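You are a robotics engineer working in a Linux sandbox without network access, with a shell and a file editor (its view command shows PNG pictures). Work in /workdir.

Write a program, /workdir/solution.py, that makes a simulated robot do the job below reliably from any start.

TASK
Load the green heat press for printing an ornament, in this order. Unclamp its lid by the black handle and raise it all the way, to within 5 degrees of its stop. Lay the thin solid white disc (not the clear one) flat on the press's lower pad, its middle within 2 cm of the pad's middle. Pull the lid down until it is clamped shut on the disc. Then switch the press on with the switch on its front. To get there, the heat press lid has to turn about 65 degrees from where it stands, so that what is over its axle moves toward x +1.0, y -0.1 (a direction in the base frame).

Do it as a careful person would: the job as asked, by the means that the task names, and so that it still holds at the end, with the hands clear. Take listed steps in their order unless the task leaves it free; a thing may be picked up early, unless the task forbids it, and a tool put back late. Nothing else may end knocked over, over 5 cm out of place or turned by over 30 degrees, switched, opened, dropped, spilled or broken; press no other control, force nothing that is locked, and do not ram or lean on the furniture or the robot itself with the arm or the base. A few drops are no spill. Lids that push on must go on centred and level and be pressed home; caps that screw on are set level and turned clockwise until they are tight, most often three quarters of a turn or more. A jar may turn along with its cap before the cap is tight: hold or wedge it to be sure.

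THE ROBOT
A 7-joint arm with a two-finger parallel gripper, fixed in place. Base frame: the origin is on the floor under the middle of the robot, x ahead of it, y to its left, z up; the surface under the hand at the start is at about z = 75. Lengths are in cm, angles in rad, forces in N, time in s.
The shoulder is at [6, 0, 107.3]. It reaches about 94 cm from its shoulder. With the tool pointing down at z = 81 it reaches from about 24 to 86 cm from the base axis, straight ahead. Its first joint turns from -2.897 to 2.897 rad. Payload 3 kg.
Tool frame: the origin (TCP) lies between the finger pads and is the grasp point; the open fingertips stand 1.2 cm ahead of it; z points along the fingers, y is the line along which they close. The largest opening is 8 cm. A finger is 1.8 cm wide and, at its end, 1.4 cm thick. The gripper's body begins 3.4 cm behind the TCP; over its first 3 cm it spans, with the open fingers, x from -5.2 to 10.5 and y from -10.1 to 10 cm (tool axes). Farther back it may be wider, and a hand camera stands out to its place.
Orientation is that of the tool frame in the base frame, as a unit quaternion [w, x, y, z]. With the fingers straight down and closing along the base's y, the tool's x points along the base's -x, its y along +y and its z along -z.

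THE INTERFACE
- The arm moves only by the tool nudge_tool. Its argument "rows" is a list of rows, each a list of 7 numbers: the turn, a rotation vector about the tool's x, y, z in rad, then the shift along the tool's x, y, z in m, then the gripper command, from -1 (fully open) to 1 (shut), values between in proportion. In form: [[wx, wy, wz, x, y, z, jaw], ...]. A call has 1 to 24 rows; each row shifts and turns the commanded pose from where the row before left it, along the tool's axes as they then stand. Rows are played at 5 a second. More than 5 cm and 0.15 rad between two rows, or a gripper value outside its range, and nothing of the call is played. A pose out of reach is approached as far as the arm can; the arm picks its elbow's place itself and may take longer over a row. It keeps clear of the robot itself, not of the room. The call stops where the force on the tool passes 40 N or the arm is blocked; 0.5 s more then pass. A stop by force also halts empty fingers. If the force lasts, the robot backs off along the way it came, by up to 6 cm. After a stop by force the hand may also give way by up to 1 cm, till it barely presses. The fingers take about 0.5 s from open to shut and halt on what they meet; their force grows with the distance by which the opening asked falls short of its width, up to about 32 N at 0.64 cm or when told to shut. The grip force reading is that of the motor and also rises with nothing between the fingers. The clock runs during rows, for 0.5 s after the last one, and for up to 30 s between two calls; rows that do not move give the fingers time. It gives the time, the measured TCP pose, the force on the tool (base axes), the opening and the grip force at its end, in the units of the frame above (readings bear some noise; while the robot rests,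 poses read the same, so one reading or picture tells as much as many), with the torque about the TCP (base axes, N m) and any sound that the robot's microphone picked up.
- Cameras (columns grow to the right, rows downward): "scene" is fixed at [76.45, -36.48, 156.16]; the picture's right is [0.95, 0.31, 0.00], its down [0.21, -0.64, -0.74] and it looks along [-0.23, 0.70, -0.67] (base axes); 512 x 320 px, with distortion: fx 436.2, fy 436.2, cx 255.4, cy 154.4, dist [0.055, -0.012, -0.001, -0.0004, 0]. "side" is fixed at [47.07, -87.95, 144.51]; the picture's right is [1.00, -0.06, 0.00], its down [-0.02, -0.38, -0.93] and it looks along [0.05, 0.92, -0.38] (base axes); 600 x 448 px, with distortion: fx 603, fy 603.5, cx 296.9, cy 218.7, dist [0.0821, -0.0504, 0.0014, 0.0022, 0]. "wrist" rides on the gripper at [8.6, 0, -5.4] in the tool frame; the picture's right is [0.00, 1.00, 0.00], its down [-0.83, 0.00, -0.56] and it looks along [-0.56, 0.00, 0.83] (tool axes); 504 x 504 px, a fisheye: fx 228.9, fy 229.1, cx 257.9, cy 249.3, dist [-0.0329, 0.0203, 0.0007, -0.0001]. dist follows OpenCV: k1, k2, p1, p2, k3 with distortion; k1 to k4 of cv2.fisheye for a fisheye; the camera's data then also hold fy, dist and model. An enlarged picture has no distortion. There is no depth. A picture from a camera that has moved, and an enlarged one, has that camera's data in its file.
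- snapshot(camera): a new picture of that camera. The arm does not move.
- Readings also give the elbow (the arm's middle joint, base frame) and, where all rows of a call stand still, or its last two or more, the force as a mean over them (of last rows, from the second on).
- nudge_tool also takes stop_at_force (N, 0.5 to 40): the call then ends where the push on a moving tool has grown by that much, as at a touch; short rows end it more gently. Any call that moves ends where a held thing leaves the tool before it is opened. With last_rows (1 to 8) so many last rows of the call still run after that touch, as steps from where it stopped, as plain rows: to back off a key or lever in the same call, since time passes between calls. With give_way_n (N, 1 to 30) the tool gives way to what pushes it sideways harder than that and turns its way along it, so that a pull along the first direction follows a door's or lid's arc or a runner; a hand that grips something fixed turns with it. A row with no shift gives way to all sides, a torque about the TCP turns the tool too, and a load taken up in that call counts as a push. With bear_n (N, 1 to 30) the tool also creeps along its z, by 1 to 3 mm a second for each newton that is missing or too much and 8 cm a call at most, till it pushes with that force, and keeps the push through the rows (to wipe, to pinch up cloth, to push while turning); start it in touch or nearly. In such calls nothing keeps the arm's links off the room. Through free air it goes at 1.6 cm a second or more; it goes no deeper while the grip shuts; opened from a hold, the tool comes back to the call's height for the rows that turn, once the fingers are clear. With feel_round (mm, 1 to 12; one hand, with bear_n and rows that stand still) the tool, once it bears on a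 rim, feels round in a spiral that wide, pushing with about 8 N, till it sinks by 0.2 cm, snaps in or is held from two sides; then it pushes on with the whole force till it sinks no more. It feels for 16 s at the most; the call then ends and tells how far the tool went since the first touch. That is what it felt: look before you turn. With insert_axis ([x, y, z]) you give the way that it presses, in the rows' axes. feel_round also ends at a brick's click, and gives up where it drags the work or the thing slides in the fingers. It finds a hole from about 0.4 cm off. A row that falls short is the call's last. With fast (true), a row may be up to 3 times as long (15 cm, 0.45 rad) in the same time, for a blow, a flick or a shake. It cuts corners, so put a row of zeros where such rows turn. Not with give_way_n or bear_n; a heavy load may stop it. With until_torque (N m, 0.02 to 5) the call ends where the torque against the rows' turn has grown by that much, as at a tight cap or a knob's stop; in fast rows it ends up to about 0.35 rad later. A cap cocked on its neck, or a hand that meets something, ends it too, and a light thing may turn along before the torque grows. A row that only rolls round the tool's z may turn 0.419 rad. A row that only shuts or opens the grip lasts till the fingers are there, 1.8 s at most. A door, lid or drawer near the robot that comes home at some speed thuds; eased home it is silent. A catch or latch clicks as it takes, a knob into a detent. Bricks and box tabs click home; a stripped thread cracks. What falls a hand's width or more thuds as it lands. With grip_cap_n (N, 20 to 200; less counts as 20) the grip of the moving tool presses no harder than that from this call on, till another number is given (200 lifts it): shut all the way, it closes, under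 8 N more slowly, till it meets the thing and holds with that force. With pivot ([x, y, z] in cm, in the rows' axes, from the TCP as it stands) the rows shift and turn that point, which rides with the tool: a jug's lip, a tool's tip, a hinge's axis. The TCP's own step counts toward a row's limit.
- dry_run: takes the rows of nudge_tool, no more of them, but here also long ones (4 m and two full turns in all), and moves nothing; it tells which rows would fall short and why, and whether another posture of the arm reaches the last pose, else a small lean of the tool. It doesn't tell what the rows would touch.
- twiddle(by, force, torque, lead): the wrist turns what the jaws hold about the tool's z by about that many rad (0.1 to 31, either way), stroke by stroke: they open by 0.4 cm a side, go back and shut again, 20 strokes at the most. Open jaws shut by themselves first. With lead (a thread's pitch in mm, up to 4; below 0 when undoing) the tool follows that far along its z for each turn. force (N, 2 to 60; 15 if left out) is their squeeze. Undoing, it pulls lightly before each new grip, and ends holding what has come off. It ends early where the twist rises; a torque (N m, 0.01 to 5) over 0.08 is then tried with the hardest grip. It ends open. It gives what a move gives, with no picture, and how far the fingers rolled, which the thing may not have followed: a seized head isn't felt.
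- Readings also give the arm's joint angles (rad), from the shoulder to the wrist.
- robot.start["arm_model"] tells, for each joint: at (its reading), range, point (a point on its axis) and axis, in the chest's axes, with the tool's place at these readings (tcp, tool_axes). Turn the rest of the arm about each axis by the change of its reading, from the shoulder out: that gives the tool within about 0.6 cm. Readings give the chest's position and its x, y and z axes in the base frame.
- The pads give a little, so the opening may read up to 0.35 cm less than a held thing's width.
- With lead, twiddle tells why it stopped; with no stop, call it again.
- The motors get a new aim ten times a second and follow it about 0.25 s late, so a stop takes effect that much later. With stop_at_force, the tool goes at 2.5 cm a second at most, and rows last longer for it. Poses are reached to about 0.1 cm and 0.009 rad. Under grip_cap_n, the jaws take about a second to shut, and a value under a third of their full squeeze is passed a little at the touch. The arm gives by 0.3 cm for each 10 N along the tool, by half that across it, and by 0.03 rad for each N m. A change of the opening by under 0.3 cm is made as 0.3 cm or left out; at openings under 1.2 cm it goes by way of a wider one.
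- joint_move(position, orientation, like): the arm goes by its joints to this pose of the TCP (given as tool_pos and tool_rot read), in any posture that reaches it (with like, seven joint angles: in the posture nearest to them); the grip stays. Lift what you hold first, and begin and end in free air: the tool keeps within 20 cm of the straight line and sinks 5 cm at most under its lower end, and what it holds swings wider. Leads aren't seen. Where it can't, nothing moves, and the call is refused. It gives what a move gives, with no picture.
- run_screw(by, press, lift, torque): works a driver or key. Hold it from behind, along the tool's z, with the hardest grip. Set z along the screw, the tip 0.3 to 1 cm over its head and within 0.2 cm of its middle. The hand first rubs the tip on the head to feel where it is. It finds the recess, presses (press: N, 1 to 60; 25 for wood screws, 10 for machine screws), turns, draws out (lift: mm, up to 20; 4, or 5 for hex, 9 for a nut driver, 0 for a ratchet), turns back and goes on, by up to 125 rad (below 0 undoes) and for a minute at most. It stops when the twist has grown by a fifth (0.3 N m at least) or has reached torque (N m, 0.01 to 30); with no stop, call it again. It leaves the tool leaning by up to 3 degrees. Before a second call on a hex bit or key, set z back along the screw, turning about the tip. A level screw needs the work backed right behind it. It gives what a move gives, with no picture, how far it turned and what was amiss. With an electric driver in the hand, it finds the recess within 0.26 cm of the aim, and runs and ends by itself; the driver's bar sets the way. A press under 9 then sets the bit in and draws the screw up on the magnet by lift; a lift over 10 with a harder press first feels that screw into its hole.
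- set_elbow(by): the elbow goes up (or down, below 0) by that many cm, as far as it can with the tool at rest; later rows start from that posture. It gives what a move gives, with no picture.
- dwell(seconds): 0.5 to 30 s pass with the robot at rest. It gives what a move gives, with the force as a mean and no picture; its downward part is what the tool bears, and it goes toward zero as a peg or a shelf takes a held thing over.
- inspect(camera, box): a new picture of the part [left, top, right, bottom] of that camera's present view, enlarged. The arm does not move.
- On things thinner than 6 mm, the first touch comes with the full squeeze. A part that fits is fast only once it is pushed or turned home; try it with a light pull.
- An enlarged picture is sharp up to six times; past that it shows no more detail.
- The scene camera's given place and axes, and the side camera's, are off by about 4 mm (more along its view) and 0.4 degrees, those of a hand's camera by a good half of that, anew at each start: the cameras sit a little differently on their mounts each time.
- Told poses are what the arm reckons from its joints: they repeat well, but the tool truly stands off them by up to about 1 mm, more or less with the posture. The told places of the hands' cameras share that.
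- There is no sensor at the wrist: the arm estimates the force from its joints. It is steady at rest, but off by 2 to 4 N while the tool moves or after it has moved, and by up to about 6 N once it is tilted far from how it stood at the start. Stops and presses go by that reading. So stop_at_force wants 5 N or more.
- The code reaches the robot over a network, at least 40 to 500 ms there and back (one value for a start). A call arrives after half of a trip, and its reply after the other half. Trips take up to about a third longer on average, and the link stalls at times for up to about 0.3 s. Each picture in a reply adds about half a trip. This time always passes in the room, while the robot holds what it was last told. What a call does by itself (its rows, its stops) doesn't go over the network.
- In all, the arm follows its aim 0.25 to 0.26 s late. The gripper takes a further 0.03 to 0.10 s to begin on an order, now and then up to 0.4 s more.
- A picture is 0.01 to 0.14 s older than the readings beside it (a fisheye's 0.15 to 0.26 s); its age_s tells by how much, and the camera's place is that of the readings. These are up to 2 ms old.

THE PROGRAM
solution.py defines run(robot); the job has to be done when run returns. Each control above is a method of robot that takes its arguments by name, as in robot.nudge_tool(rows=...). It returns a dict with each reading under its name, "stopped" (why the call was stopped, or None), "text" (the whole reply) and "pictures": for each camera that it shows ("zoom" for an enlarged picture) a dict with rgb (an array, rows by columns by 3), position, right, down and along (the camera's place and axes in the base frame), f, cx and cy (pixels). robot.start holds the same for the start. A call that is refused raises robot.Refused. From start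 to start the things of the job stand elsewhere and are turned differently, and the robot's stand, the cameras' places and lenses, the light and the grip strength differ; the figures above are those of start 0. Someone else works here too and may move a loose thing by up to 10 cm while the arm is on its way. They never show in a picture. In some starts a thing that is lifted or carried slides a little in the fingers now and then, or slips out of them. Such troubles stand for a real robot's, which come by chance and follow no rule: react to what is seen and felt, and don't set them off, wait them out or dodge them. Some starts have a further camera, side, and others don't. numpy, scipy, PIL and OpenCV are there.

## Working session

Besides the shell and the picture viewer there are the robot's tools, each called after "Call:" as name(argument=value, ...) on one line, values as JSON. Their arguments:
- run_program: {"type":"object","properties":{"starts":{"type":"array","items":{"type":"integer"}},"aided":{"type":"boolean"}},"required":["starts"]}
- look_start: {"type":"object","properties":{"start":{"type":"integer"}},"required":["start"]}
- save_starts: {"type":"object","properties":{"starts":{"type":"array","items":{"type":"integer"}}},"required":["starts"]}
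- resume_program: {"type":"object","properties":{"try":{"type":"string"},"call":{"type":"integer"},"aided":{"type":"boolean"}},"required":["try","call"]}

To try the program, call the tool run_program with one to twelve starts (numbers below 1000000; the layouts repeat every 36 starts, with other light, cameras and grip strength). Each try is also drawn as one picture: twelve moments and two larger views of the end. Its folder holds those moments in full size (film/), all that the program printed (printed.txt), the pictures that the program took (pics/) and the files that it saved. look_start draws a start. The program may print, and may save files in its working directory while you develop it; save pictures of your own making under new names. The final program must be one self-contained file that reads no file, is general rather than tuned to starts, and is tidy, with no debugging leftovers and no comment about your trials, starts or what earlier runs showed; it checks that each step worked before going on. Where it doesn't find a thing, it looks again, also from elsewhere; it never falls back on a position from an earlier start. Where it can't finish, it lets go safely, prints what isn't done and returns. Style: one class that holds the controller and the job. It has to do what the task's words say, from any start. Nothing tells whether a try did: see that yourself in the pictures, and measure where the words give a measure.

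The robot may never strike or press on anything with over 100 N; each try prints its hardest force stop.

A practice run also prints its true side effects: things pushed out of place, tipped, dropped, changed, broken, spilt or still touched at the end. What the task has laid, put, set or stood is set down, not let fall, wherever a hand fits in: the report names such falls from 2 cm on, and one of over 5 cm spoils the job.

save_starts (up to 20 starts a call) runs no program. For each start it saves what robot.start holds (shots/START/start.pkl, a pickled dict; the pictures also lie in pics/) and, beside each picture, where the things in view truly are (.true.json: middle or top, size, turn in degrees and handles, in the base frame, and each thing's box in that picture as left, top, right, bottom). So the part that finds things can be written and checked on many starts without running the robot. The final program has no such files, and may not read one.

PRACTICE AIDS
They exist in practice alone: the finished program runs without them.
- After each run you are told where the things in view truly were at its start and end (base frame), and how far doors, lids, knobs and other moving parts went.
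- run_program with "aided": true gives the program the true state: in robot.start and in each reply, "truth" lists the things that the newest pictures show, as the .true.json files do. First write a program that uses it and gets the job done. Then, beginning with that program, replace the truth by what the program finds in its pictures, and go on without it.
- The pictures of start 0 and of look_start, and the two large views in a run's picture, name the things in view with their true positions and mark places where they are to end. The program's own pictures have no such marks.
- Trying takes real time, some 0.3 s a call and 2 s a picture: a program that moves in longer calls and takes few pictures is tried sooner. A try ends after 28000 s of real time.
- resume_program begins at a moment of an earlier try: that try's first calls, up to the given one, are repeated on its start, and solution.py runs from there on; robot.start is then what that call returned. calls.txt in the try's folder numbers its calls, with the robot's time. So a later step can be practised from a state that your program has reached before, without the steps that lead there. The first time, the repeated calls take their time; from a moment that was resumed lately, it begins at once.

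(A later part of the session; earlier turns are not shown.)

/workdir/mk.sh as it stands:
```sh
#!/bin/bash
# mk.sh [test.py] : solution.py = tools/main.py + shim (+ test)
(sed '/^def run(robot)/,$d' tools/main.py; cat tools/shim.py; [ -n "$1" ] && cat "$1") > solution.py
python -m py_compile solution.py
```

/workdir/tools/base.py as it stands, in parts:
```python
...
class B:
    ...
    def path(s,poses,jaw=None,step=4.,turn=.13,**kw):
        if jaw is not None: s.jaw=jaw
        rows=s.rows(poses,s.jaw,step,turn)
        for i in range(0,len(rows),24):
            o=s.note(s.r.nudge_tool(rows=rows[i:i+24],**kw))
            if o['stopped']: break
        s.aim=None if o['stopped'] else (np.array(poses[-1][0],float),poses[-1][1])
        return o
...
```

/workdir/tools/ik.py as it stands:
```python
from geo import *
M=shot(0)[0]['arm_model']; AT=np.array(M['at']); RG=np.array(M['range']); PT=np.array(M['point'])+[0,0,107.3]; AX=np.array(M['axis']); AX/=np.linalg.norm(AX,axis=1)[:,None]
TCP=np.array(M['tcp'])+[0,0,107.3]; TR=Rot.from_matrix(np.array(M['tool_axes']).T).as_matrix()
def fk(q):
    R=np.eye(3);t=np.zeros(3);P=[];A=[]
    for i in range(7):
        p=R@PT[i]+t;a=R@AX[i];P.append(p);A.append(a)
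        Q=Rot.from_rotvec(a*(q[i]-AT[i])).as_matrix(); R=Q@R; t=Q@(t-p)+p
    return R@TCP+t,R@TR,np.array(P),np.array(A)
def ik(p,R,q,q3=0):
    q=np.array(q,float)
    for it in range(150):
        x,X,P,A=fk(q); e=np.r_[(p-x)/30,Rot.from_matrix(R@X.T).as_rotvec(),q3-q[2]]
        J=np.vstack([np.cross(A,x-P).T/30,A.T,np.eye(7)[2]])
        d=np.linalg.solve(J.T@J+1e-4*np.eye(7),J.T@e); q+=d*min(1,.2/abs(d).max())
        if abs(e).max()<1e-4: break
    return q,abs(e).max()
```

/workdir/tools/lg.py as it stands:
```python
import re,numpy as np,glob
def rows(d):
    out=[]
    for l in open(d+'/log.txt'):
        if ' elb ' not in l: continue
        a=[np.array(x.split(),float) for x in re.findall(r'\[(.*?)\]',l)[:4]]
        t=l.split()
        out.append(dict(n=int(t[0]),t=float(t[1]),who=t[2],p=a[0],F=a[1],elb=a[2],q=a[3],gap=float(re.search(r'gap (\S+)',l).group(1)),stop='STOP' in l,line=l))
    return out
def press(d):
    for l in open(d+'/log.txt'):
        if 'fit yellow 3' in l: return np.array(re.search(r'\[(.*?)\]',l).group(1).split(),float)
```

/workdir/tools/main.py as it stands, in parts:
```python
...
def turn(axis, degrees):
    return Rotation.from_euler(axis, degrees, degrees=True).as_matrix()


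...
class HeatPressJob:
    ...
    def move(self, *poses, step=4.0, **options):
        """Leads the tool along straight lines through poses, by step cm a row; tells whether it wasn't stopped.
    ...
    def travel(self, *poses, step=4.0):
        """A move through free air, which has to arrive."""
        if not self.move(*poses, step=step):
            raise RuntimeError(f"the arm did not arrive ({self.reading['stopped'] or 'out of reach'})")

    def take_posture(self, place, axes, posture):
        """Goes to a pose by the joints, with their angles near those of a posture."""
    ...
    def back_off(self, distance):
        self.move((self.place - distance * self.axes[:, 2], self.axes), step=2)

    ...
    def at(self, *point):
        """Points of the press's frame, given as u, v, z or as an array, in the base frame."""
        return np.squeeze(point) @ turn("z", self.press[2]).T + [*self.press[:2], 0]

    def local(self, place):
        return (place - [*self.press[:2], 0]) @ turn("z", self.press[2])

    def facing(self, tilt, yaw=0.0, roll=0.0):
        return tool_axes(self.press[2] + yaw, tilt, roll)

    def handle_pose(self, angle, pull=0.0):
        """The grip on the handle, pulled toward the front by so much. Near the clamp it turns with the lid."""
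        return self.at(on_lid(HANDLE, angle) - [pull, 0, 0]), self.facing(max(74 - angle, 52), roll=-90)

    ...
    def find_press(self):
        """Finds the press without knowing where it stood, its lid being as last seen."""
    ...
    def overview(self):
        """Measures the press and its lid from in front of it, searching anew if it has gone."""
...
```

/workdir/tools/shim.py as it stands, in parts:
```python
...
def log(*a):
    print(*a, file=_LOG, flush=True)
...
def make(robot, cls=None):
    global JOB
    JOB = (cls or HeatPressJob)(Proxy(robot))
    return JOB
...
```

Call:
run_program(starts=[17,24,25,26,8,35,9,27])

```text
start 17: the program ran to its end; ended at 93 s after 38 calls; force stops 0; side effects: none; picture: runs/032_start17/film.png
truly, at the start (base frame, cm): heat press lid middle [71.4, 29.0, 84.0], turned to -0.0 degrees (shut 0.0, open 65.0); white print blank middle [45.1, 0.0, 75.1], turned 8.0 degrees; heat press switch middle [61.4, 24.3, 77.1], slid to 0.0 (shut 0.0, open 1.4); start key middle [78.0, 4.0, 98.7], slid to -0.0 (shut 0.0, open 0.2)
truly, at the end (base frame, cm): heat press lid middle [71.4, 29.0, 84.0], turned to -0.0 degrees (shut 0.0, open 65.0); white print blank middle [45.1, 0.0, 75.1], turned 8.0 degrees; heat press switch middle [61.4, 24.3, 77.1], slid to 0.0 (shut 0.0, open 1.4); start key middle [78.0, 4.0, 98.7], slid to -0.0 (shut 0.0, open 0.2); engraver switch middle [73.3, -1.3, 95.0], slid to 0.0 (shut 0.0, open 1.4)
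truly, parts that move: heat press lid turns from 0 (shut) to 65 (open) degrees: -0 at the start, -0 to -0 on the way, -0 at the end; heat press switch slides from 0 (shut) to 14 (open) mm: 0 at the start, 0 to 0 on the way, 0 at the end; start key slides from 0 (shut) to 2 (open) mm: -0 at the start, -0 to -0 on the way, -0 at the end; engraver switch slides from 0 (shut) to 14 (open) mm: 0 at the start, 0 to 0 on the way, 0 at the end; engraver drawer slides from 0 (shut) to 155 (open) mm: 0 at the start, 0 to 0 on the way, 0 at the end
65 True [-1.2  0.6  1.8  2.  -1.5  0.8 -0.3] grip [1.25 0.83] -32 end [1.27 0.89] -34
45 True [-1.3  0.8  2.   2.3 -1.7  1.  -0.2] grip [1.43 0.9 ] -37 end [1.37 1.01] -37
35 True [-1.4  0.9  2.1  2.4 -1.7  1.  -0.1] grip [1.46 0.91] -38 end [1.37 1.  ] -37
28 True [ 0.8 -0.4 -0.3  2.5 -1.4  0.4 -0. ] grip [-0.31  0.24] -19 end [-0.25  0.44] -18

start 24: the program ran to its end; ended at 85 s after 38 calls; force stops 0; side effects: none; picture: runs/032_start24/film.png
truly, at the start (base frame, cm): heat press lid middle [68.6, 32.0, 84.0], turned to -0.0 degrees (shut 0.0, open 65.0); white print blank middle [40.3, 28.9, 75.1], turned 177.0 degrees; heat press switch middle [58.4, 27.7, 77.1], slid to 0.0 (shut 0.0, open 1.4)
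truly, at the end (base frame, cm): heat press lid middle [68.6, 32.0, 84.0], turned to -0.0 degrees (shut 0.0, open 65.0); white print blank middle [40.3, 28.9, 75.1], turned 177.0 degrees; heat press switch middle [58.4, 27.7, 77.1], slid to 0.0 (shut 0.0, open 1.4); start key middle [73.0, 4.0, 98.7], slid to -0.0 (shut 0.0, open 0.2); engraver switch middle [68.4, -1.3, 95.0], slid to 0.0 (shut 0.0, open 1.4)
truly, parts that move: heat press lid turns from 0 (shut) to 65 (open) degrees: -0 at the start, -0 to -0 on the way, -0 at the end; heat press switch slides from 0 (shut) to 14 (open) mm: 0 at the start, 0 to 0 on the way, 0 at the end; engraver switch slides from 0 (shut) to 14 (open) mm: 0 at the start, 0 to 0 on the way, 0 at the end; start key slides from 0 (shut) to 2 (open) mm: -0 at the start, -0 to -0 on the way, -0 at the end; engraver drawer slides from 0 (shut) to 155 (open) mm: 0 at the start, 0 to 0 on the way, 0 at the end
65 True [-1.2  0.5  1.9  2.  -1.4  0.8 -0.2] grip [1.16 0.84] -35 end [1.19 0.92] -34
45 True [-1.1  1.   2.1  2.3 -1.7  1.3 -0.1] grip [1.54 1.12] -42 end [1.43 1.22] -42
35 True [-1.2  1.   2.1  2.5 -1.7  1.3  0. ] grip [1.56 1.16] -43 end [1.44 1.23] -42
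28 True [ 0.6 -0.4 -0.   2.6 -1.3  0.5  0. ] grip [0.01 0.41] -25 end [0.04 0.57] -24

start 25: the program ran to its end; ended at 85 s after 38 calls; force stops 0; side effects: none; picture: runs/032_start25/film.png
truly, at the start (base frame, cm): heat press lid middle [25.9, 71.2, 84.0], turned to -0.0 degrees (shut 0.0, open 65.0); white print blank middle [26.6, 32.0, 75.1], turned -131.0 degrees; heat press pad top [25.4, 70.7, 81.0], turned -45.0 degrees; heat press switch middle [21.6, 60.9, 77.1], slid to 0.0 (shut 0.0, open 1.4); engraver switch middle [49.2, 47.4, 95.0], slid to 0.0 (shut 0.0, open 1.4); start key middle [48.8, 54.5, 98.7], slid to -0.0 (shut 0.0, open 0.2); turntable switch middle [54.5, 27.3, 76.7], slid to 0.0 (shut 0.0, open 1.4); clear acrylic blank middle [46.7, 37.5, 75.1], turned -45.0 degrees; turntable plate middle [60.8, 32.6, 79.2], turned to 0.0 degrees (shut 0.0, open 360.0); display turntable middle [60.8, 32.6, 76.8], turned -45.0 degrees
truly, at the end (base frame, cm): heat press lid middle [25.9, 71.2, 84.0], turned to -0.0 degrees (shut 0.0, open 65.0); white print blank middle [26.6, 32.0, 75.1], turned -131.0 degrees; heat press switch middle [21.6, 60.9, 77.1], slid to 0.0 (shut 0.0, open 1.4); start key middle [48.8, 54.5, 98.7], slid to -0.0 (shut 0.0, open 0.2); engraver switch middle [49.2, 47.4, 95.0], slid to 0.0 (shut 0.0, open 1.4); heat press middle [29.7, 75.0, 81.2], turned -45.0 degrees
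truly, parts that move: heat press lid turns from 0 (shut) to 65 (open) degrees: -0 at the start, -0 to -0 on the way, -0 at the end; heat press switch slides from 0 (shut) to 14 (open) mm: 0 at the start, 0 to 0 on the way, 0 at the end; engraver switch slides from 0 (shut) to 14 (open) mm: 0 at the start, 0 to 0 on the way, 0 at the end; start key slides from 0 (shut) to 2 (open) mm: -0 at the start, -0 to -0 on the way, -0 at the end; turntable switch slides from 0 (shut) to 14 (open) mm: 0 at the start, 0 to 0 on the way, 0 at the end; turntable plate turns from 0 (shut) to 360 (open) degrees: 0 at the start, 0 to 0 on the way, 0 at the end; engraver drawer slides from 0 (shut) to 155 (open) mm: 0 at the start, 0 to 0 on the way, 0 at the end
65 True [-0.2  0.4  1.6  1.9 -1.3  0.8 -0.2] grip [1.08 0.88] -35 end [1.07 0.95] -36
45 True [-0.5  0.5  2.1  2.2 -1.4  0.9 -0.1] grip [1.07 0.8 ] -36 end [1.01 0.92] -35
35 True [-0.6  0.5  2.2  2.3 -1.5  0.9  0.1] grip [2.1  0.14] -19 end [2.11 0.22] -16
28 True [ 1.1 -0.3  0.3  2.4 -1.2  0.4  0. ] grip [0.32 0.52] -29 end [0.31 0.65] -28

start 26: the program ran to its end; ended at 84 s after 38 calls; force stops 0; side effects: none; picture: runs/032_start26/film.png
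truly, at the start (base frame, cm): heat press lid middle [70.5, 27.8, 84.0], turned to -0.0 degrees (shut 0.0, open 65.0); white print blank middle [48.6, 25.7, 75.1], turned -92.0 degrees; heat press switch middle [60.0, 24.3, 77.1], slid to 0.0 (shut 0.0, open 1.4)
truly, at the end (base frame, cm): heat press lid middle [70.5, 27.8, 84.0], turned to -0.0 degrees (shut 0.0, open 65.0); white print blank middle [48.6, 25.7, 75.1], turned -92.0 degrees; heat press switch middle [60.0, 24.3, 77.1], slid to 0.0 (shut 0.0, open 1.4); start key middle [78.0, 4.0, 98.7], slid to -0.0 (shut 0.0, open 0.2); engraver switch middle [73.4, -1.3, 95.0], slid to 0.0 (shut 0.0, open 1.4); heat press middle [75.9, 27.4, 81.2], turned -94.0 degrees
truly, parts that move: heat press lid turns from 0 (shut) to 65 (open) degrees: -0 at the start, -0 to -0 on the way, -0 at the end; heat press switch slides from 0 (shut) to 14 (open) mm: 0 at the start, 0 to 0 on the way, 0 at the end; engraver switch slides from 0 (shut) to 14 (open) mm: 0 at the start, 0 to 0 on the way, 0 at the end; start key slides from 0 (shut) to 2 (open) mm: -0 at the start, -0 to -0 on the way, -0 at the end; engraver drawer slides from 0 (shut) to 155 (open) mm: 0 at the start, 0 to 0 on the way, 0 at the end
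65 True [-1.2  0.6  1.9  2.  -1.5  0.9 -0.2] grip [1.21 0.89] -36 end [1.24 0.99] -36
45 True [-1.3  0.8  2.1  2.3 -1.6  1.2 -0.1] grip [1.45 1.02] -40 end [1.36 1.13] -40
35 True [-1.3  0.9  2.1  2.4 -1.7  1.2  0. ] grip [1.5  1.07] -42 end [1.38 1.15] -40
28 True [ 0.6 -0.4 -0.   2.5 -1.3  0.5  0.1] grip [-0.03  0.42] -26 end [-0.    0.58] -24

start 8: the program crashed; ended at 60 s after 26 calls; force stops 0; side effects: none; picture: runs/032_start8/film.png
truly, at the start (base frame, cm): heat press lid middle [66.1, 39.9, 84.0], turned to -0.0 degrees (shut 0.0, open 65.0); white print blank middle [48.1, -5.8, 75.1], turned 54.0 degrees; heat press switch middle [55.6, 36.3, 77.1], slid to 0.0 (shut 0.0, open 1.4)
truly, at the end (base frame, cm): heat press lid middle [66.1, 39.9, 84.0], turned to -0.0 degrees (shut 0.0, open 65.0); white print blank middle [48.1, -5.8, 75.1], turned 54.0 degrees; heat press switch middle [55.6, 36.3, 77.1], slid to 0.0 (shut 0.0, open 1.4)
truly, parts that move: heat press lid turns from 0 (shut) to 65 (open) degrees: -0 at the start, -0 to -0 on the way, -0 at the end; heat press switch slides from 0 (shut) to 14 (open) mm: 0 at the start, 0 to 0 on the way, 0 at the end; engraver switch slides from 0 (shut) to 14 (open) mm: 0 at the start, 0 to 0 on the way, 0 at the end; start key slides from 0 (shut) to 2 (open) mm: -0 at the start, -0 to -0 on the way, -0 at the end; engraver drawer slides from 0 (shut) to 155 (open) mm: 0 at the start, 0 to 0 on the way, 0 at the end
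65 True [-0.9  0.3  1.7  1.9 -1.3  0.9 -0.1] grip [1.07 0.99] -40 end [1.05 1.1 ] -39
45 True [-1.1  0.4  2.1  2.2 -1.4  1.1  0.1] grip [1.09 0.94] -40 end [1.02 1.08] -38
Traceback (most recent call last):
  File "solution.py", line 752, in run
    j.take_posture(j.at(j.local(place - 16 * axes[:, 2]) - [0, 6, 0]), axes, POSTURE_AT_OPEN_LID if lid > 32.5 else POSTURE_AT_SHUT_LID)
    ~~~~~~~~~~~~~~^^^^^^^^^^^^^^^^^^^^^^^^^^^^^^^^^^^^^^^^^^^^^^^^^^^^^^^^^^^^^^^^^^^^^^^^^^^^^^^^^^^^^^^^^^^^^^^^^^^^^^^^^^^^^^^^^^^^^^
  File "solution.py", line 298, in take_posture
    raise RuntimeError(f"the arm did not arrive ({self.reading['stopped']})")
RuntimeError: the arm did not arrive (the arm was blocked; the commanded pose is now the measured one)

start 35: the program ran to its end; ended at 86 s after 38 calls; force stops 0; side effects: none; picture: runs/032_start35/film.png
truly, at the start (base frame, cm): heat press lid middle [65.7, 34.2, 84.0], turned to -0.0 degrees (shut 0.0, open 65.0); white print blank middle [40.3, 11.7, 75.1], turned 47.0 degrees; heat press switch middle [55.1, 30.8, 77.1], slid to 0.0 (shut 0.0, open 1.4)
truly, at the end (base frame, cm): heat press lid middle [65.7, 34.2, 84.0], turned to -0.0 degrees (shut 0.0, open 65.0); white print blank middle [40.3, 11.7, 75.1], turned 47.0 degrees; heat press switch middle [55.1, 30.8, 77.1], slid to 0.0 (shut 0.0, open 1.4); start key middle [73.0, 9.0, 98.7], slid to -0.0 (shut 0.0, open 0.2); engraver switch middle [68.4, 3.7, 95.0], slid to 0.0 (shut 0.0, open 1.4); heat press middle [71.1, 33.8, 81.2], turned -95.0 degrees
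truly, parts that move: heat press lid turns from 0 (shut) to 65 (open) degrees: -0 at the start, -0 to -0 on the way, -0 at the end; heat press switch slides from 0 (shut) to 14 (open) mm: 0 at the start, 0 to 0 on the way, 0 at the end; engraver switch slides from 0 (shut) to 14 (open) mm: 0 at the start, 0 to 0 on the way, 0 at the end; start key slides from 0 (shut) to 2 (open) mm: -0 at the start, -0 to -0 on the way, -0 at the end; engraver drawer slides from 0 (shut) to 155 (open) mm: 0 at the start, 0 to 0 on the way, 0 at the end
65 True [-1.2  0.4  2.   2.1 -1.4  0.9 -0.1] grip [1.09 0.87] -38 end [1.1 1. ] -35
45 True [-1.4  0.6  2.2  2.3 -1.4  1.1  0. ] grip [1.99 0.25] -23 end [ 1.69 -0.09] -12
35 True [-1.4  0.6  2.3  2.4 -1.5  1.1  0.2] grip [1.94 0.26] -23 end [ 1.71 -0.01] -13
28 True [ 0.9 -0.4 -0.1  2.5 -1.2  0.7  0.1] grip [-0.14  0.53] -30 end [-0.12  0.67] -28

start 9: the program ran to its end; ended at 78 s after 38 calls; force stops 0; side effects: none; picture: runs/032_start9/film.png
truly, at the start (base frame, cm): heat press lid middle [31.1, -76.5, 84.0], turned to -0.0 degrees (shut 0.0, open 65.0); white print blank middle [27.7, -60.9, 75.1], turned 75.0 degrees; heat press switch middle [27.3, -66.1, 77.1], slid to 0.0 (shut 0.0, open 1.4); engraver switch middle [-1.3, -78.3, 95.0], slid to 0.0 (shut 0.0, open 1.4); start key middle [4.0, -83.0, 98.7], slid to -0.0 (shut 0.0, open 0.2)
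truly, at the end (base frame, cm): heat press lid middle [31.1, -76.5, 84.0], turned to -0.0 degrees (shut 0.0, open 65.0); white print blank middle [27.7, -60.9, 75.1], turned 75.0 degrees; heat press switch middle [27.3, -66.1, 77.1], slid to 0.0 (shut 0.0, open 1.4); start key middle [4.0, -83.0, 98.7], slid to -0.0 (shut 0.0, open 0.2); engraver switch middle [-1.3, -78.3, 95.0], slid to 0.0 (shut 0.0, open 1.4)
truly, parts that move: heat press lid turns from 0 (shut) to 65 (open) degrees: -0 at the start, -0 to -0 on the way, -0 at the end; heat press switch slides from 0 (shut) to 14 (open) mm: 0 at the start, 0 to 0 on the way, 0 at the end; engraver switch slides from 0 (shut) to 14 (open) mm: 0 at the start, 0 to 0 on the way, 0 at the end; start key slides from 0 (shut) to 2 (open) mm: -0 at the start, -0 to -0 on the way, -0 at the end; engraver drawer slides from 0 (shut) to 155 (open) mm: 0 at the start, 0 to 0 on the way, 0 at the end
65 True [-2.4  0.6  1.4  1.7 -1.4  0.8 -0.4] grip [1.02 0.83] -27 end [0.98 0.79] -33
45 True [-2.8  0.4  1.7  2.  -1.4  0.7 -0.2] grip [1.1  0.79] -33 end [1.02 0.83] -33
35 True [-2.8  0.8  1.8  2.2 -1.7  1.  -0.1] grip [1.31 0.94] -37 end [1.22 0.96] -38
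28 True [-1.  -0.1 -0.2  2.3 -1.3  0.3 -0.1] grip [-0.26  0.22] -19 end [-0.35  0.3 ] -17

start 27: the program ran to its end; ended at 82 s after 38 calls; force stops 0; side effects: none; picture: runs/032_start27/film.png
truly, at the start (base frame, cm): heat press lid middle [74.7, -29.4, 84.0], turned to -0.0 degrees (shut 0.0, open 65.0); white print blank middle [59.1, -16.3, 75.1], turned -38.0 degrees; heat press switch middle [64.4, -25.2, 77.1], slid to 0.0 (shut 0.0, open 1.4)
truly, at the end (base frame, cm): heat press lid middle [74.7, -29.4, 84.0], turned to -0.0 degrees (shut 0.0, open 65.0); white print blank middle [59.1, -16.3, 75.1], turned -38.0 degrees; heat press switch middle [64.4, -25.2, 77.1], slid to 0.0 (shut 0.0, open 1.4); start key middle [58.0, -52.3, 98.7], slid to -0.0 (shut 0.0, open 0.2); engraver switch middle [50.9, -52.8, 95.0], slid to 0.0 (shut 0.0, open 1.4)
truly, parts that move: heat press lid turns from 0 (shut) to 65 (open) degrees: -0 at the start, -0 to -0 on the way, -0 at the end; heat press switch slides from 0 (shut) to 14 (open) mm: 0 at the start, 0 to 0 on the way, 0 at the end; engraver switch slides from 0 (shut) to 14 (open) mm: 0 at the start, 0 to 0 on the way, 0 at the end; start key slides from 0 (shut) to 2 (open) mm: -0 at the start, -0 to -0 on the way, -0 at the end; engraver drawer slides from 0 (shut) to 155 (open) mm: 0 at the start, 0 to 0 on the way, 0 at the end
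65 True [-1.8  0.5  1.6  1.9 -1.4  0.7 -0.4] grip [1.1  0.79] -31 end [1.1  0.82] -32
45 True [-2.2  0.5  2.   2.2 -1.5  0.8 -0.2] grip [1.16 0.74] -33 end [1.12 0.83] -33
35 True [-2.4  0.5  2.1  2.3 -1.5  0.7 -0.1] grip [1.09 0.66] -32 end [1.04 0.78] -31
28 True [-0.1 -0.3 -0.3  2.4 -1.4  0.4 -0. ] grip [-0.28  0.24] -20 end [-0.26  0.4 ] -18
```

```bash
cd /workdir && cut -c1-230 runs/032_start8/log.txt | tail -22; tail -5 runs/032_start8/calls.txt | cut -c1-400
```

```text
  8  11.0 overview<run             [-25.96  -4.03 111.98] F [ 1. -0.  2.] gap 8.01 elb [-59. -44. 140.] q [ 0.74 -0.3   0.22  2.38 -0.63  0.83  1.42]  
   fit dark 2 [65.59 39.96 -4.25] 0.82
   fit yellow 1 [-0.06] 0.56
 10  15.4 take_posture<run         [ -3.67  -6.02 121.88] F [-0. -0.  1.] gap 8.01 elb [-44. -46. 138.] q [-0.93  0.34  1.73  1.94 -1.3   0.94 -0.12]  
 11  18.9 run<<module>             [  8.9   -0.02 112.07] F [-2. -1.  2.] gap 6.01 elb [-32. -40. 128.] q [-0.18  0.73  1.07  1.51 -1.6   0.99 -0.1 ]  
 12  24.7 run<<module>             [-9.45  0.07 96.49] F [ 2. -2.  2.] gap 6.01 elb [-36. -39. 132.] q [-0.14  0.55  1.05  2.12 -1.93  1.1   0.61]  
 13  27.0 back_off<run             [-18.02   0.04 101.43] F [ 0. -2.  2.] gap 6.01 elb [-44. -39. 137.] q [-0.26  0.27  1.27  2.28 -1.68  1.05  0.63]  
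 14  29.6 run<<module>             [-25.    -6.01 109.95] F [ 1. -2.  2.] gap 8.01 elb [-65. -41. 138.] q [ 0.14 -0.44  0.74  2.48 -0.33  0.64  0.23]  
 15  32.7 run<<module>             [-16.95  -3.    99.92] F [-1.  1.  1.] gap 8.01 elb [-46. -38. 138.] q [-0.08  0.15  0.86  2.17 -0.36  0.77  1.09]  
 16  34.8 overview<run             [-25.93  -3.99 112.  ] F [-0. -2.  0.] gap 8.01 elb [-67. -39. 138.] q [ 0.04 -0.48  0.86  2.42 -0.22  0.7   1.13]  
   fit dark 2 [65.61 40.   -4.25] 0.82
   fit yellow 1 [0.07] 0.59
 18  39.0 take_posture<run         [-12.54  -5.97 117.83] F [-1. -1.  2.] gap 8.01 elb [-45. -50. 138.] q [-1.14  0.45  2.07  2.19 -1.41  1.07  0.08]  
 19  42.3 run<<module>             [  0.11  -0.12 107.98] F [ 2. -3.  0.] gap 6.01 elb [-36. -40. 132.] q [-0.25  0.54  1.09  1.83 -1.59  0.94  0.13]  
 20  46.4 run<<module>             [-9.45 -0.1  96.49] F [ 1. -2.  5.] gap 6.01 elb [-36. -38. 132.] q [-0.12  0.53  1.02  2.12 -1.91  1.08  0.61]  
 21  48.8 back_off<run             [-18.09  -0.15 101.48] F [ 0. -2.  2.] gap 6.01 elb [-45. -38. 137.] q [-0.23  0.24  1.23  2.28 -1.66  1.02  0.62]  
 22  51.3 run<<module>             [-24.98  -6.   109.99] F [ 0. -0.  2.] gap 8.01 elb [-65. -40. 138.] q [ 0.13 -0.44  0.75  2.48 -0.33  0.66  0.23]  
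 23  54.4 run<<module>             [-16.93  -3.1   99.95] F [ 0.  1. -1.] gap 8.01 elb [-46. -38. 138.] q [-0.09  0.15  0.87  2.17 -0.37  0.78  1.09]  
 24  56.4 overview<run             [-25.99  -4.01 111.96] F [ 2. -1.  1.] gap 8.01 elb [-67. -39. 138.] q [ 0.02 -0.49  0.88  2.41 -0.2   0.7   1.12]  
   fit dark 2 [65.61 39.98 -4.36] 0.83
   fit yellow 1 [0.07] 0.58
 26  59.5 take_posture<run         [-28.46   4.8  108.58] F [ 2. -2.  2.] gap 8.01 elb [-60. -34. 138.] q [-0.44 -0.24  1.53  2.14 -0.59  0.92  0.36] STOP the arm was blocked; the commanded pose is now the measured one 
22 51.3 s nudge_tool
23 54.4 s nudge_tool
24 56.4 s nudge_tool
25 56.9 s inspect
26 59.5 s joint_move
```

View /workdir/runs/032_start8/film.png

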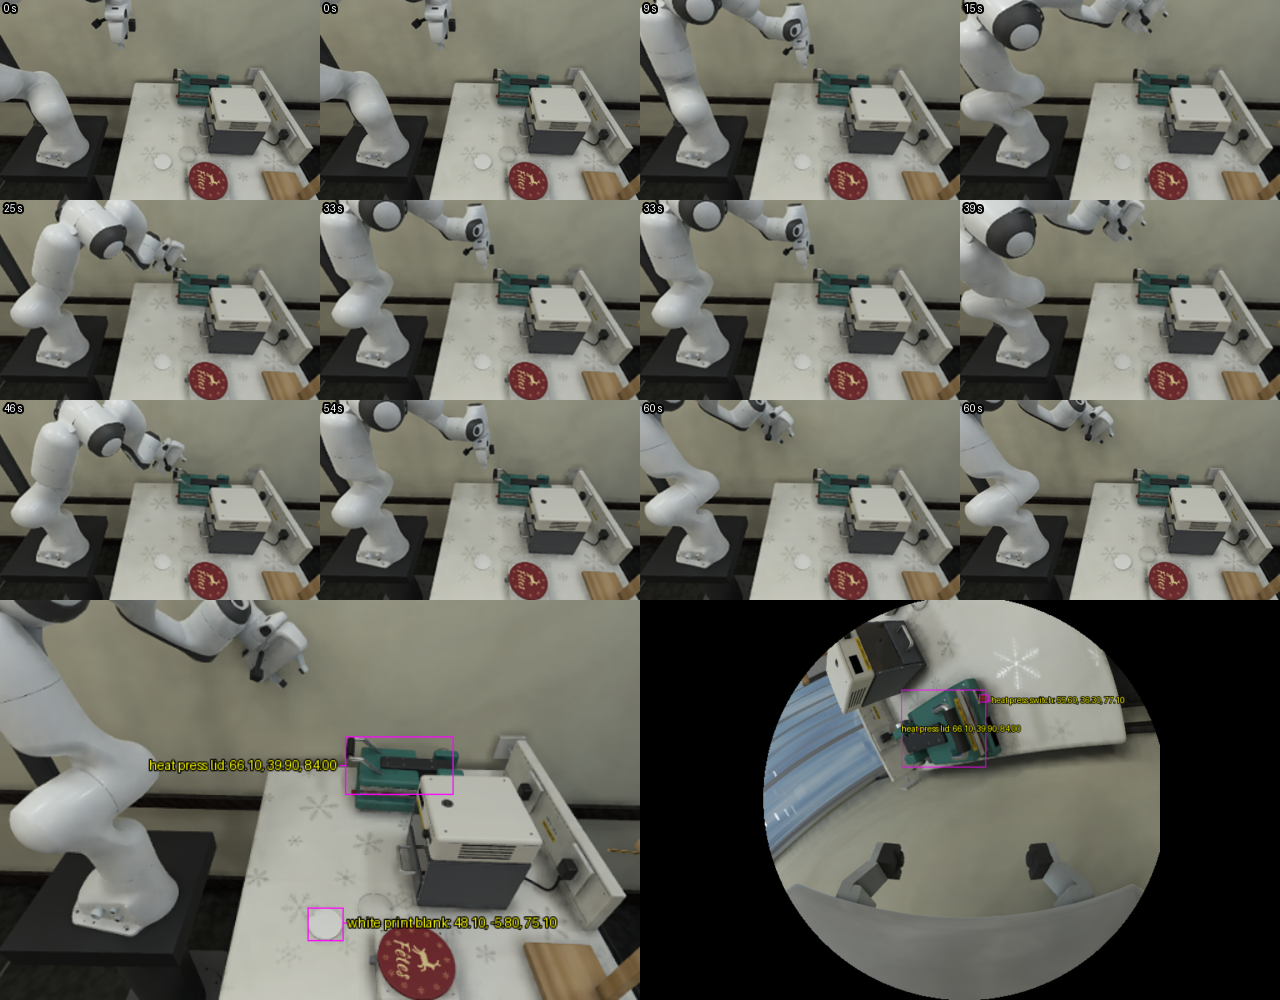

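```bash
cd /workdir && export PYTHONPATH=$PYTHONPATH:tools && cat > /tmp/a3.py <<'E'
import sys,glob,os,numpy as np, main as m
from ik import *
from lg import *
np.set_printoptions(suppress=True,linewidth=220,precision=2)
HAND=np.array([(x,y,z) for x in (-5.2,10.5) for y in (-3,3) for z in (-4,-7)]+[(x,y,z) for x in (-2.5,2.5) for y in (-10.1,10.1) for z in (-3.4,-9)]+[(0,y,1.2) for y in (-5.5,5.5)])
def bow(q0,q1,P):
    Rz_=m.turn('z',P[2]); out=[]
    for t in np.linspace(0,1,21):
        x,X,J,_=fk(q0+(q1-q0)*t); L=lambda p:(p-[P[0],P[1],0])@Rz_
        h=L(x+HAND@X.T); out.append([*L(x),h[:,1].max(),L(J)[4:,1].max()+7,h[:,2].min()])
    return np.array(out)
if __name__=='__main__':
  for pat in sys.argv[1:]:
    for d in sorted(glob.glob(pat)):
        if not os.path.exists(d+'/log.txt'): continue
        R=rows(d); P=press(d); txt=''
        for a,b in zip(R,R[1:]):
            if b['who'].startswith('take_posture'):
                o=bow(a['q'],b['q'],P)
                txt+=f" | z{b['p'][2]:.0f} q3 {a['q'][2]:.1f}>{b['q'][2]:.1f} v {o[:,1].max():.0f} hand {o[:,3].max():.0f} arm {o[:,4].max():.0f} sink {min(a['p'][2],b['p'][2])-o[:,2].min():.0f}"
        print(d[5:],txt)
E
python /tmp/a3.py 'runs/024*' 'runs/031*' 'runs/032*'
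```

```text
024_start200  | z122 q3 -0.1>1.5 v -1 hand 9 arm 8 sink 5 | z86 q3 0.6>0.3 v -5 hand 6 arm 3 sink -0
024_start201  | z122 q3 -0.3>1.4 v -1 hand 8 arm 8 sink 2 | z86 q3 0.8>0.3 v -4 hand 6 arm 3 sink -0
024_start202  | z122 q3 -0.5>1.5 v -2 hand 8 arm 7 sink 2 | z86 q3 0.6>0.3 v -4 hand 6 arm 3 sink -0
024_start203  | z122 q3 0.0>1.5 v -2 hand 8 arm 6 sink 1 | z86 q3 0.6>0.0 v -4 hand 6 arm 3 sink -0
024_start204  | z122 q3 0.3>-0.6 v -3 hand 7 arm 3 sink 0 | z86 q3 -1.5>1.9 v 2 hand 12 arm 8 sink 0
024_start205  | z122 q3 0.1>-0.1 v -4 hand 7 arm 3 sink -0 | z86 q3 -0.1>-0.2 v -4 hand 6 arm 3 sink -0
024_start206  | z122 q3 0.2>-0.6 v -3 hand 7 arm 3 sink 0 | z86 q3 -1.5>1.9 v 2 hand 12 arm 8 sink -0
024_start207  | z122 q3 -0.2>1.6 v -1 hand 8 arm 8 sink 6 | z86 q3 1.5>0.6 v -4 hand 8 arm 5 sink 1
024_start208  | z122 q3 -0.1>1.3 v -0 hand 9 arm 8 sink 2 | z86 q3 0.8>0.6 v -4 hand 6 arm 3 sink 0
024_start209  | z122 q3 -0.1>1.2 v 0 hand 9 arm 8 sink 2 | z86 q3 1.0>0.4 v -4 hand 6 arm 3 sink 0
024_start210  | z122 q3 -0.3>1.2 v 1 hand 10 arm 9 sink 1 | z86 q3 1.0>0.4 v -4 hand 6 arm 3 sink 0
024_start211  | z122 q3 -0.5>1.4 v -1 hand 8 arm 8 sink 2 | z86 q3 0.8>0.3 v -5 hand 6 arm 2 sink -0
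031_start225  | z122 q3 -0.2>1.3 v 1 hand 10 arm 9 sink 4 | z86 q3 0.8>0.3 v -4 hand 6 arm 3 sink 0
031_start231  | z122 q3 -0.4>1.3 v -1 hand 9 arm 8 sink 1 | z86 q3 1.0>0.2 v -5 hand 6 arm 3 sink 0
031_start233  | z122 q3 0.0>-0.8 v -3 hand 7 arm 3 sink 0 | z112 q3 -2.2>-0.0 v -1 hand 9 arm 5 sink 21 | z94 q3 -0.0>0.6 v -4 hand 6 arm 3 sink 0 | z86 q3 0.1>1.4 v -4 hand 6 arm 3 sink 5
032_start17  | z122 q3 0.2>1.8 v 1 hand 9 arm 10 sink 13 | z118 q3 2.3>2.0 v -4 hand 7 arm 3 sink -0 | z115 q3 2.3>2.1 v -4 hand 6 arm 3 sink -0 | z112 q3 2.2>-0.3 v 1 hand 12 arm 9 sink 28
032_start24  | z122 q3 -0.2>1.9 v -0 hand 8 arm 9 sink 11 | z118 q3 2.4>2.1 v -4 hand 7 arm 3 sink -0 | z115 q3 2.2>2.1 v -4 hand 6 arm 3 sink -0 | z112 q3 2.2>-0.0 v 1 hand 12 arm 9 sink 27
032_start25  | z122 q3 0.5>1.6 v -1 hand 8 arm 7 sink 5 | z118 q3 0.7>2.0 v -3 hand 7 arm 5 sink 12 | z115 q3 0.7>2.2 v -4 hand 7 arm 4 sink 15 | z112 q3 2.3>0.3 v -2 hand 8 arm 5 sink 17
032_start26  | z122 q3 0.2>1.9 v 0 hand 9 arm 9 sink 11 | z118 q3 2.3>2.1 v -4 hand 6 arm 3 sink -0 | z115 q3 2.2>2.1 v -4 hand 6 arm 3 sink -0 | z112 q3 2.2>-0.0 v -1 hand 11 arm 8 sink 25
032_start27  | z122 q3 -0.0>1.6 v -0 hand 9 arm 8 sink 7 | z118 q3 2.3>2.0 v -4 hand 6 arm 3 sink -0 | z115 q3 0.5>2.1 v -3 hand 7 arm 5 sink 17 | z112 q3 0.5>-0.3 v -4 hand 6 arm 3 sink -0
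032_start35  | z122 q3 0.2>2.0 v -2 hand 8 arm 7 sink 9 | z118 q3 0.7>2.2 v -3 hand 7 arm 5 sink 17 | z115 q3 0.8>2.3 v -4 hand 7 arm 4 sink 19 | z112 q3 0.7>-0.1 v -4 hand 6 arm 3 sink 0
032_start8  | z122 q3 0.2>1.7 v -2 hand 8 arm 6 sink 4 | z118 q3 0.9>2.1 v -4 hand 7 arm 4 sink 11 | z109 q3 0.9>1.5 v 5 hand 12 arm 13 sink 0
032_start9  | z122 q3 0.6>1.4 v 1 hand 10 arm 9 sink 2 | z118 q3 0.8>1.7 v -2 hand 8 arm 6 sink 6 | z115 q3 2.0>1.8 v -4 hand 6 arm 3 sink -0 | z112 q3 2.0>-0.2 v 1 hand 11 arm 9 sink 24
```

```bash
cd /workdir && export PYTHONPATH=$PYTHONPATH:tools && cat > /tmp/t6.py <<'E'
def run(robot):
    j = make(robot)
    j.find_press()
    j.overview()
    for seed, back, side in (([-1.0, 0.0, 1.0, 2.0, -0.8, 0.4, -0.6], 16, 6), ([-1.0, 0.1, 1.0, 2.0, -1.0, 0.5, -0.5], 12, 5), ([-1.2, 0.0, 1.2, 2.0, -0.8, 0.4, -0.6], 16, 6)):
        lid = 65
        j.take_posture(j.at(-26, -4, 112), j.facing(35), np.array([0.1, -0.5, -0.1, 2.6, -0.5, 0.6, 1.0]))
        place, axes = j.handle_pose(lid)
        j.gap = 6.0
        qq = np.array(j.reading["joint angles"])
        j.take_posture(j.at(j.local(place - back * axes[:, 2]) - [0, side, 0]), axes, np.array(seed))
        q0 = np.array(j.reading["joint angles"])
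        ok = j.move((place - 10 * axes[:, 2], axes))
        ok = j.move((place, axes), step=1)
        q1 = np.array(j.reading["joint angles"]); e1 = j.local(np.array(j.reading["elbow"]))[1]
        ok = ok and j.move(*map(j.handle_pose, np.linspace(lid, 14, int((lid - 14) / 2.5) + 2)), step=1.5)
        q2 = np.array(j.reading["joint angles"]); e2 = j.local(np.array(j.reading["elbow"]))[1]
        print(ok, qq[2].round(1), q0.round(1), "grip", q1[[2, 5]].round(2), round(e1), "end", q2[[2, 5]].round(2), round(e2))
        j.back_off(10)
        j.gap = 8
        j.travel((j.at(-25, -6, 110), j.facing(35, roll=-55)))
E
./mk.sh /tmp/t6.py
```

```text
(no output)
```

Call:
run_program(starts=[17,35,8,9,27])

```text
start 17: the program ran to its end; ended at 73 s after 29 calls; force stops 0; side effects: none; picture: runs/033_start17/film.png
truly, at the start (base frame, cm): heat press lid middle [71.4, 29.0, 84.0], turned to -0.0 degrees (shut 0.0, open 65.0); white print blank middle [45.1, 0.0, 75.1], turned 8.0 degrees; heat press switch middle [61.4, 24.3, 77.1], slid to 0.0 (shut 0.0, open 1.4); start key middle [78.0, 4.0, 98.7], slid to -0.0 (shut 0.0, open 0.2)
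truly, at the end (base frame, cm): heat press lid middle [71.4, 29.0, 84.0], turned to -0.0 degrees (shut 0.0, open 65.0); white print blank middle [45.1, 0.0, 75.1], turned 8.0 degrees; heat press switch middle [61.4, 24.3, 77.1], slid to 0.0 (shut 0.0, open 1.4); start key middle [78.0, 4.0, 98.7], slid to -0.0 (shut 0.0, open 0.2); engraver switch middle [73.3, -1.3, 95.0], slid to 0.0 (shut 0.0, open 1.4)
truly, parts that move: heat press lid turns from 0 (shut) to 65 (open) degrees: -0 at the start, -0 to -0 on the way, -0 at the end; heat press switch slides from 0 (shut) to 14 (open) mm: 0 at the start, 0 to 0 on the way, 0 at the end; start key slides from 0 (shut) to 2 (open) mm: -0 at the start, -0 to -0 on the way, -0 at the end; engraver switch slides from 0 (shut) to 14 (open) mm: 0 at the start, 0 to 0 on the way, 0 at the end; engraver drawer slides from 0 (shut) to 155 (open) mm: 0 at the start, 0 to 0 on the way, 0 at the end
True -0.0 [-0.6 -0.1  0.9  2.1 -0.6  0.3 -0.8] grip [0.79 0.57] -27 end [0.79 0.62] -25
True -0.0 [-0.6  0.1  0.9  2.  -0.9  0.4 -0.5] grip [0.76 0.55] -26 end [0.75 0.63] -24
True -0.0 [-0.7 -0.1  1.   2.1 -0.6  0.3 -0.8] grip [0.88 0.61] -28 end [0.88 0.65] -26

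start 35: the program ran to its end; ended at 68 s after 29 calls; force stops 0; side effects: none; picture: runs/033_start35/film.png
truly, at the start (base frame, cm): heat press lid middle [65.7, 34.2, 84.0], turned to -0.0 degrees (shut 0.0, open 65.0); white print blank middle [40.3, 11.7, 75.1], turned 47.0 degrees; heat press switch middle [55.1, 30.8, 77.1], slid to 0.0 (shut 0.0, open 1.4)
truly, at the end (base frame, cm): heat press lid middle [65.7, 34.2, 84.0], turned to -0.0 degrees (shut 0.0, open 65.0); white print blank middle [40.3, 11.7, 75.1], turned 47.0 degrees; heat press switch middle [55.1, 30.8, 77.1], slid to 0.0 (shut 0.0, open 1.4); start key middle [73.0, 9.0, 98.7], slid to -0.0 (shut 0.0, open 0.2); engraver switch middle [68.4, 3.7, 95.0], slid to 0.0 (shut 0.0, open 1.4); heat press middle [71.1, 33.8, 81.2], turned -95.0 degrees
truly, parts that move: heat press lid turns from 0 (shut) to 65 (open) degrees: -0 at the start, -0 to -0 on the way, -0 at the end; heat press switch slides from 0 (shut) to 14 (open) mm: 0 at the start, 0 to 0 on the way, 0 at the end; engraver switch slides from 0 (shut) to 14 (open) mm: 0 at the start, 0 to 0 on the way, 0 at the end; start key slides from 0 (shut) to 2 (open) mm: -0 at the start, -0 to -0 on the way, -0 at the end; engraver drawer slides from 0 (shut) to 155 (open) mm: 0 at the start, 0 to 0 on the way, 0 at the end
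True 0.2 [-0.4 -0.2  0.8  2.1 -0.7  0.5 -0.5] grip [0.86 0.76] -35 end [0.9 0.9] -33
True 0.2 [-0.4 -0.   0.9  2.  -0.9  0.5 -0.3] grip [0.85 0.75] -35 end [0.86 0.88] -33
True 0.2 [-0.4 -0.2  0.9  2.1 -0.6  0.5 -0.5] grip [0.93 0.78] -36 end [0.95 0.92] -34

start 8: the program ran to its end; ended at 74 s after 29 calls; force stops 0; side effects: none; picture: runs/033_start8/film.png
truly, at the start (base frame, cm): heat press lid middle [66.1, 39.9, 84.0], turned to -0.0 degrees (shut 0.0, open 65.0); white print blank middle [48.1, -5.8, 75.1], turned 54.0 degrees; heat press switch middle [55.6, 36.3, 77.1], slid to 0.0 (shut 0.0, open 1.4)
truly, at the end (base frame, cm): heat press lid middle [66.1, 39.9, 84.0], turned to -0.0 degrees (shut 0.0, open 65.0); white print blank middle [48.1, -5.8, 75.1], turned 54.0 degrees; heat press switch middle [55.6, 36.3, 77.1], slid to 0.0 (shut 0.0, open 1.4); start key middle [73.0, 9.0, 98.7], slid to -0.0 (shut 0.0, open 0.2); heat press middle [71.5, 39.5, 81.2], turned -94.0 degrees
truly, parts that move: heat press lid turns from 0 (shut) to 65 (open) degrees: -0 at the start, -0 to -0 on the way, -0 at the end; heat press switch slides from 0 (shut) to 14 (open) mm: 0 at the start, 0 to 0 on the way, 0 at the end; engraver switch slides from 0 (shut) to 14 (open) mm: 0 at the start, 0 to 0 on the way, 0 at the end; start key slides from 0 (shut) to 2 (open) mm: -0 at the start, -0 to -0 on the way, -0 at the end; engraver drawer slides from 0 (shut) to 155 (open) mm: 0 at the start, 0 to 0 on the way, 0 at the end
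True 0.3 [-0.6 -0.1  1.2  2.  -0.8  0.6 -0.3] grip [0.94 0.92] -39 end [0.93 1.03] -37
True 0.2 [-0.1  0.1  0.8  1.9 -1.1  0.7 -0.2] grip [0.65 0.79] -36 end [0.65 0.91] -35
True 0.2 [-0.8 -0.2  1.3  2.  -0.7  0.6 -0.4] grip [2.24 0.37] -23 end [ 1.81 -0.  ] -17

start 9: the program ran to its end; ended at 65 s after 29 calls; force stops 0; side effects: none; picture: runs/033_start9/film.png
truly, at the start (base frame, cm): heat press lid middle [31.1, -76.5, 84.0], turned to -0.0 degrees (shut 0.0, open 65.0); white print blank middle [27.7, -60.9, 75.1], turned 75.0 degrees; heat press switch middle [27.3, -66.1, 77.1], slid to 0.0 (shut 0.0, open 1.4); engraver switch middle [-1.3, -78.3, 95.0], slid to 0.0 (shut 0.0, open 1.4); start key middle [4.0, -83.0, 98.7], slid to -0.0 (shut 0.0, open 0.2)
truly, at the end (base frame, cm): heat press lid middle [31.1, -76.5, 84.0], turned to -0.0 degrees (shut 0.0, open 65.0); white print blank middle [27.7, -60.9, 75.1], turned 75.0 degrees; heat press switch middle [27.3, -66.1, 77.1], slid to 0.0 (shut 0.0, open 1.4); start key middle [4.0, -83.0, 98.7], slid to -0.0 (shut 0.0, open 0.2); engraver switch middle [-1.3, -78.3, 95.0], slid to 0.0 (shut 0.0, open 1.4)
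truly, parts that move: heat press lid turns from 0 (shut) to 65 (open) degrees: -0 at the start, -0 to -0 on the way, -0 at the end; heat press switch slides from 0 (shut) to 14 (open) mm: 0 at the start, 0 to 0 on the way, 0 at the end; engraver switch slides from 0 (shut) to 14 (open) mm: 0 at the start, 0 to 0 on the way, 0 at the end; start key slides from 0 (shut) to 2 (open) mm: -0 at the start, -0 to -0 on the way, -0 at the end; engraver drawer slides from 0 (shut) to 155 (open) mm: 0 at the start, 0 to 0 on the way, 0 at the end
True -0.3 [-2.1  0.3  0.9  1.7 -1.1  0.5 -0.5] grip [0.68 0.67] -25 end [0.59 0.6 ] -27
True -0.3 [-1.8  0.4  0.6  1.6 -1.   0.5 -0.5] grip [0.48 0.6 ] -24 end [0.34 0.52] -24
True -0.3 [-2.3  0.4  1.1  1.7 -1.2  0.6 -0.5] grip [0.87 0.75] -26 end [0.8  0.69] -30

start 27: the program ran to its end; ended at 66 s after 29 calls; force stops 0; side effects: none; picture: runs/033_start27/film.png
truly, at the start (base frame, cm): heat press lid middle [74.7, -29.4, 84.0], turned to -0.0 degrees (shut 0.0, open 65.0); white print blank middle [59.1, -16.3, 75.1], turned -38.0 degrees; heat press switch middle [64.4, -25.2, 77.1], slid to 0.0 (shut 0.0, open 1.4)
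truly, at the end (base frame, cm): heat press lid middle [74.7, -29.4, 84.0], turned to -0.0 degrees (shut 0.0, open 65.0); white print blank middle [59.1, -16.3, 75.1], turned -38.0 degrees; heat press switch middle [64.4, -25.2, 77.1], slid to 0.0 (shut 0.0, open 1.4); start key middle [58.0, -52.3, 98.7], slid to -0.0 (shut 0.0, open 0.2); engraver switch middle [50.9, -52.8, 95.0], slid to 0.0 (shut 0.0, open 1.4); heat press middle [78.5, -33.2, 81.2], turned -135.0 degrees
truly, parts that move: heat press lid turns from 0 (shut) to 65 (open) degrees: -0 at the start, -0 to -0 on the way, -0 at the end; heat press switch slides from 0 (shut) to 14 (open) mm: 0 at the start, 0 to 0 on the way, 0 at the end; engraver switch slides from 0 (shut) to 14 (open) mm: 0 at the start, 0 to 0 on the way, 0 at the end; start key slides from 0 (shut) to 2 (open) mm: -0 at the start, -0 to -0 on the way, -0 at the end; engraver drawer slides from 0 (shut) to 155 (open) mm: 0 at the start, 0 to 0 on the way, 0 at the end
True -0.1 [-1.3  0.1  0.9  1.9 -0.8  0.4 -0.6] grip [0.7  0.59] -26 end [0.63 0.61] -25
True -0.1 [-1.2  0.2  0.8  1.8 -1.1  0.4 -0.5] grip [0.67 0.58] -26 end [0.65 0.61] -25
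True -0.1 [-1.6  0.1  1.1  1.9 -0.9  0.4 -0.6] grip [0.84 0.65] -28 end [0.81 0.67] -27
```

```bash
cd /workdir && export PYTHONPATH=$PYTHONPATH:tools && python /tmp/a3.py 'runs/033*'
```

```text
033_start17  | z112 q3 0.4>-0.0 v -4 hand 6 arm 3 sink -0 | z122 q3 -0.0>0.9 v -3 hand 7 arm 4 sink -0 | z112 q3 0.2>-0.0 v -4 hand 6 arm 3 sink 0 | z119 q3 -0.0>0.9 v -2 hand 8 arm 6 sink 0 | z112 q3 0.2>-0.0 v -4 hand 6 arm 3 sink -0 | z122 q3 -0.0>1.0 v -4 hand 7 arm 4 sink 0
033_start27  | z112 q3 0.2>-0.1 v -4 hand 6 arm 3 sink 0 | z122 q3 -0.1>0.9 v -3 hand 7 arm 4 sink 0 | z112 q3 0.2>-0.1 v -4 hand 6 arm 3 sink 0 | z119 q3 -0.1>0.8 v -2 hand 8 arm 6 sink 0 | z112 q3 0.2>-0.1 v -4 hand 6 arm 3 sink 0 | z122 q3 -0.1>1.1 v -3 hand 7 arm 5 sink 0
033_start35  | z112 q3 0.4>0.2 v -4 hand 6 arm 3 sink 0 | z122 q3 0.2>0.8 v -4 hand 7 arm 3 sink 0 | z112 q3 0.5>0.2 v -5 hand 6 arm 2 sink -0 | z119 q3 0.2>0.9 v -3 hand 7 arm 5 sink 0 | z112 q3 0.5>0.2 v -4 hand 6 arm 3 sink -0 | z122 q3 0.2>0.9 v -4 hand 6 arm 3 sink 0
033_start8  | z112 q3 0.5>0.3 v -4 hand 6 arm 3 sink 0 | z122 q3 0.3>1.2 v -3 hand 7 arm 4 sink 0 | z112 q3 0.7>0.2 v -4 hand 6 arm 3 sink 0 | z119 q3 0.2>0.8 v -2 hand 8 arm 5 sink 0 | z112 q3 0.6>0.2 v -4 hand 6 arm 3 sink -0 | z122 q3 0.2>1.3 v -3 hand 7 arm 4 sink -0
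033_start9  | z112 q3 0.9>-0.3 v -4 hand 6 arm 3 sink 0 | z122 q3 -0.3>0.9 v -1 hand 8 arm 7 sink -0 | z112 q3 0.4>-0.3 v -4 hand 6 arm 3 sink -0 | z119 q3 -0.3>0.6 v -1 hand 8 arm 7 sink 0 | z112 q3 0.2>-0.3 v -4 hand 6 arm 3 sink -0 | z122 q3 -0.3>1.1 v -0 hand 9 arm 8 sink 0
```

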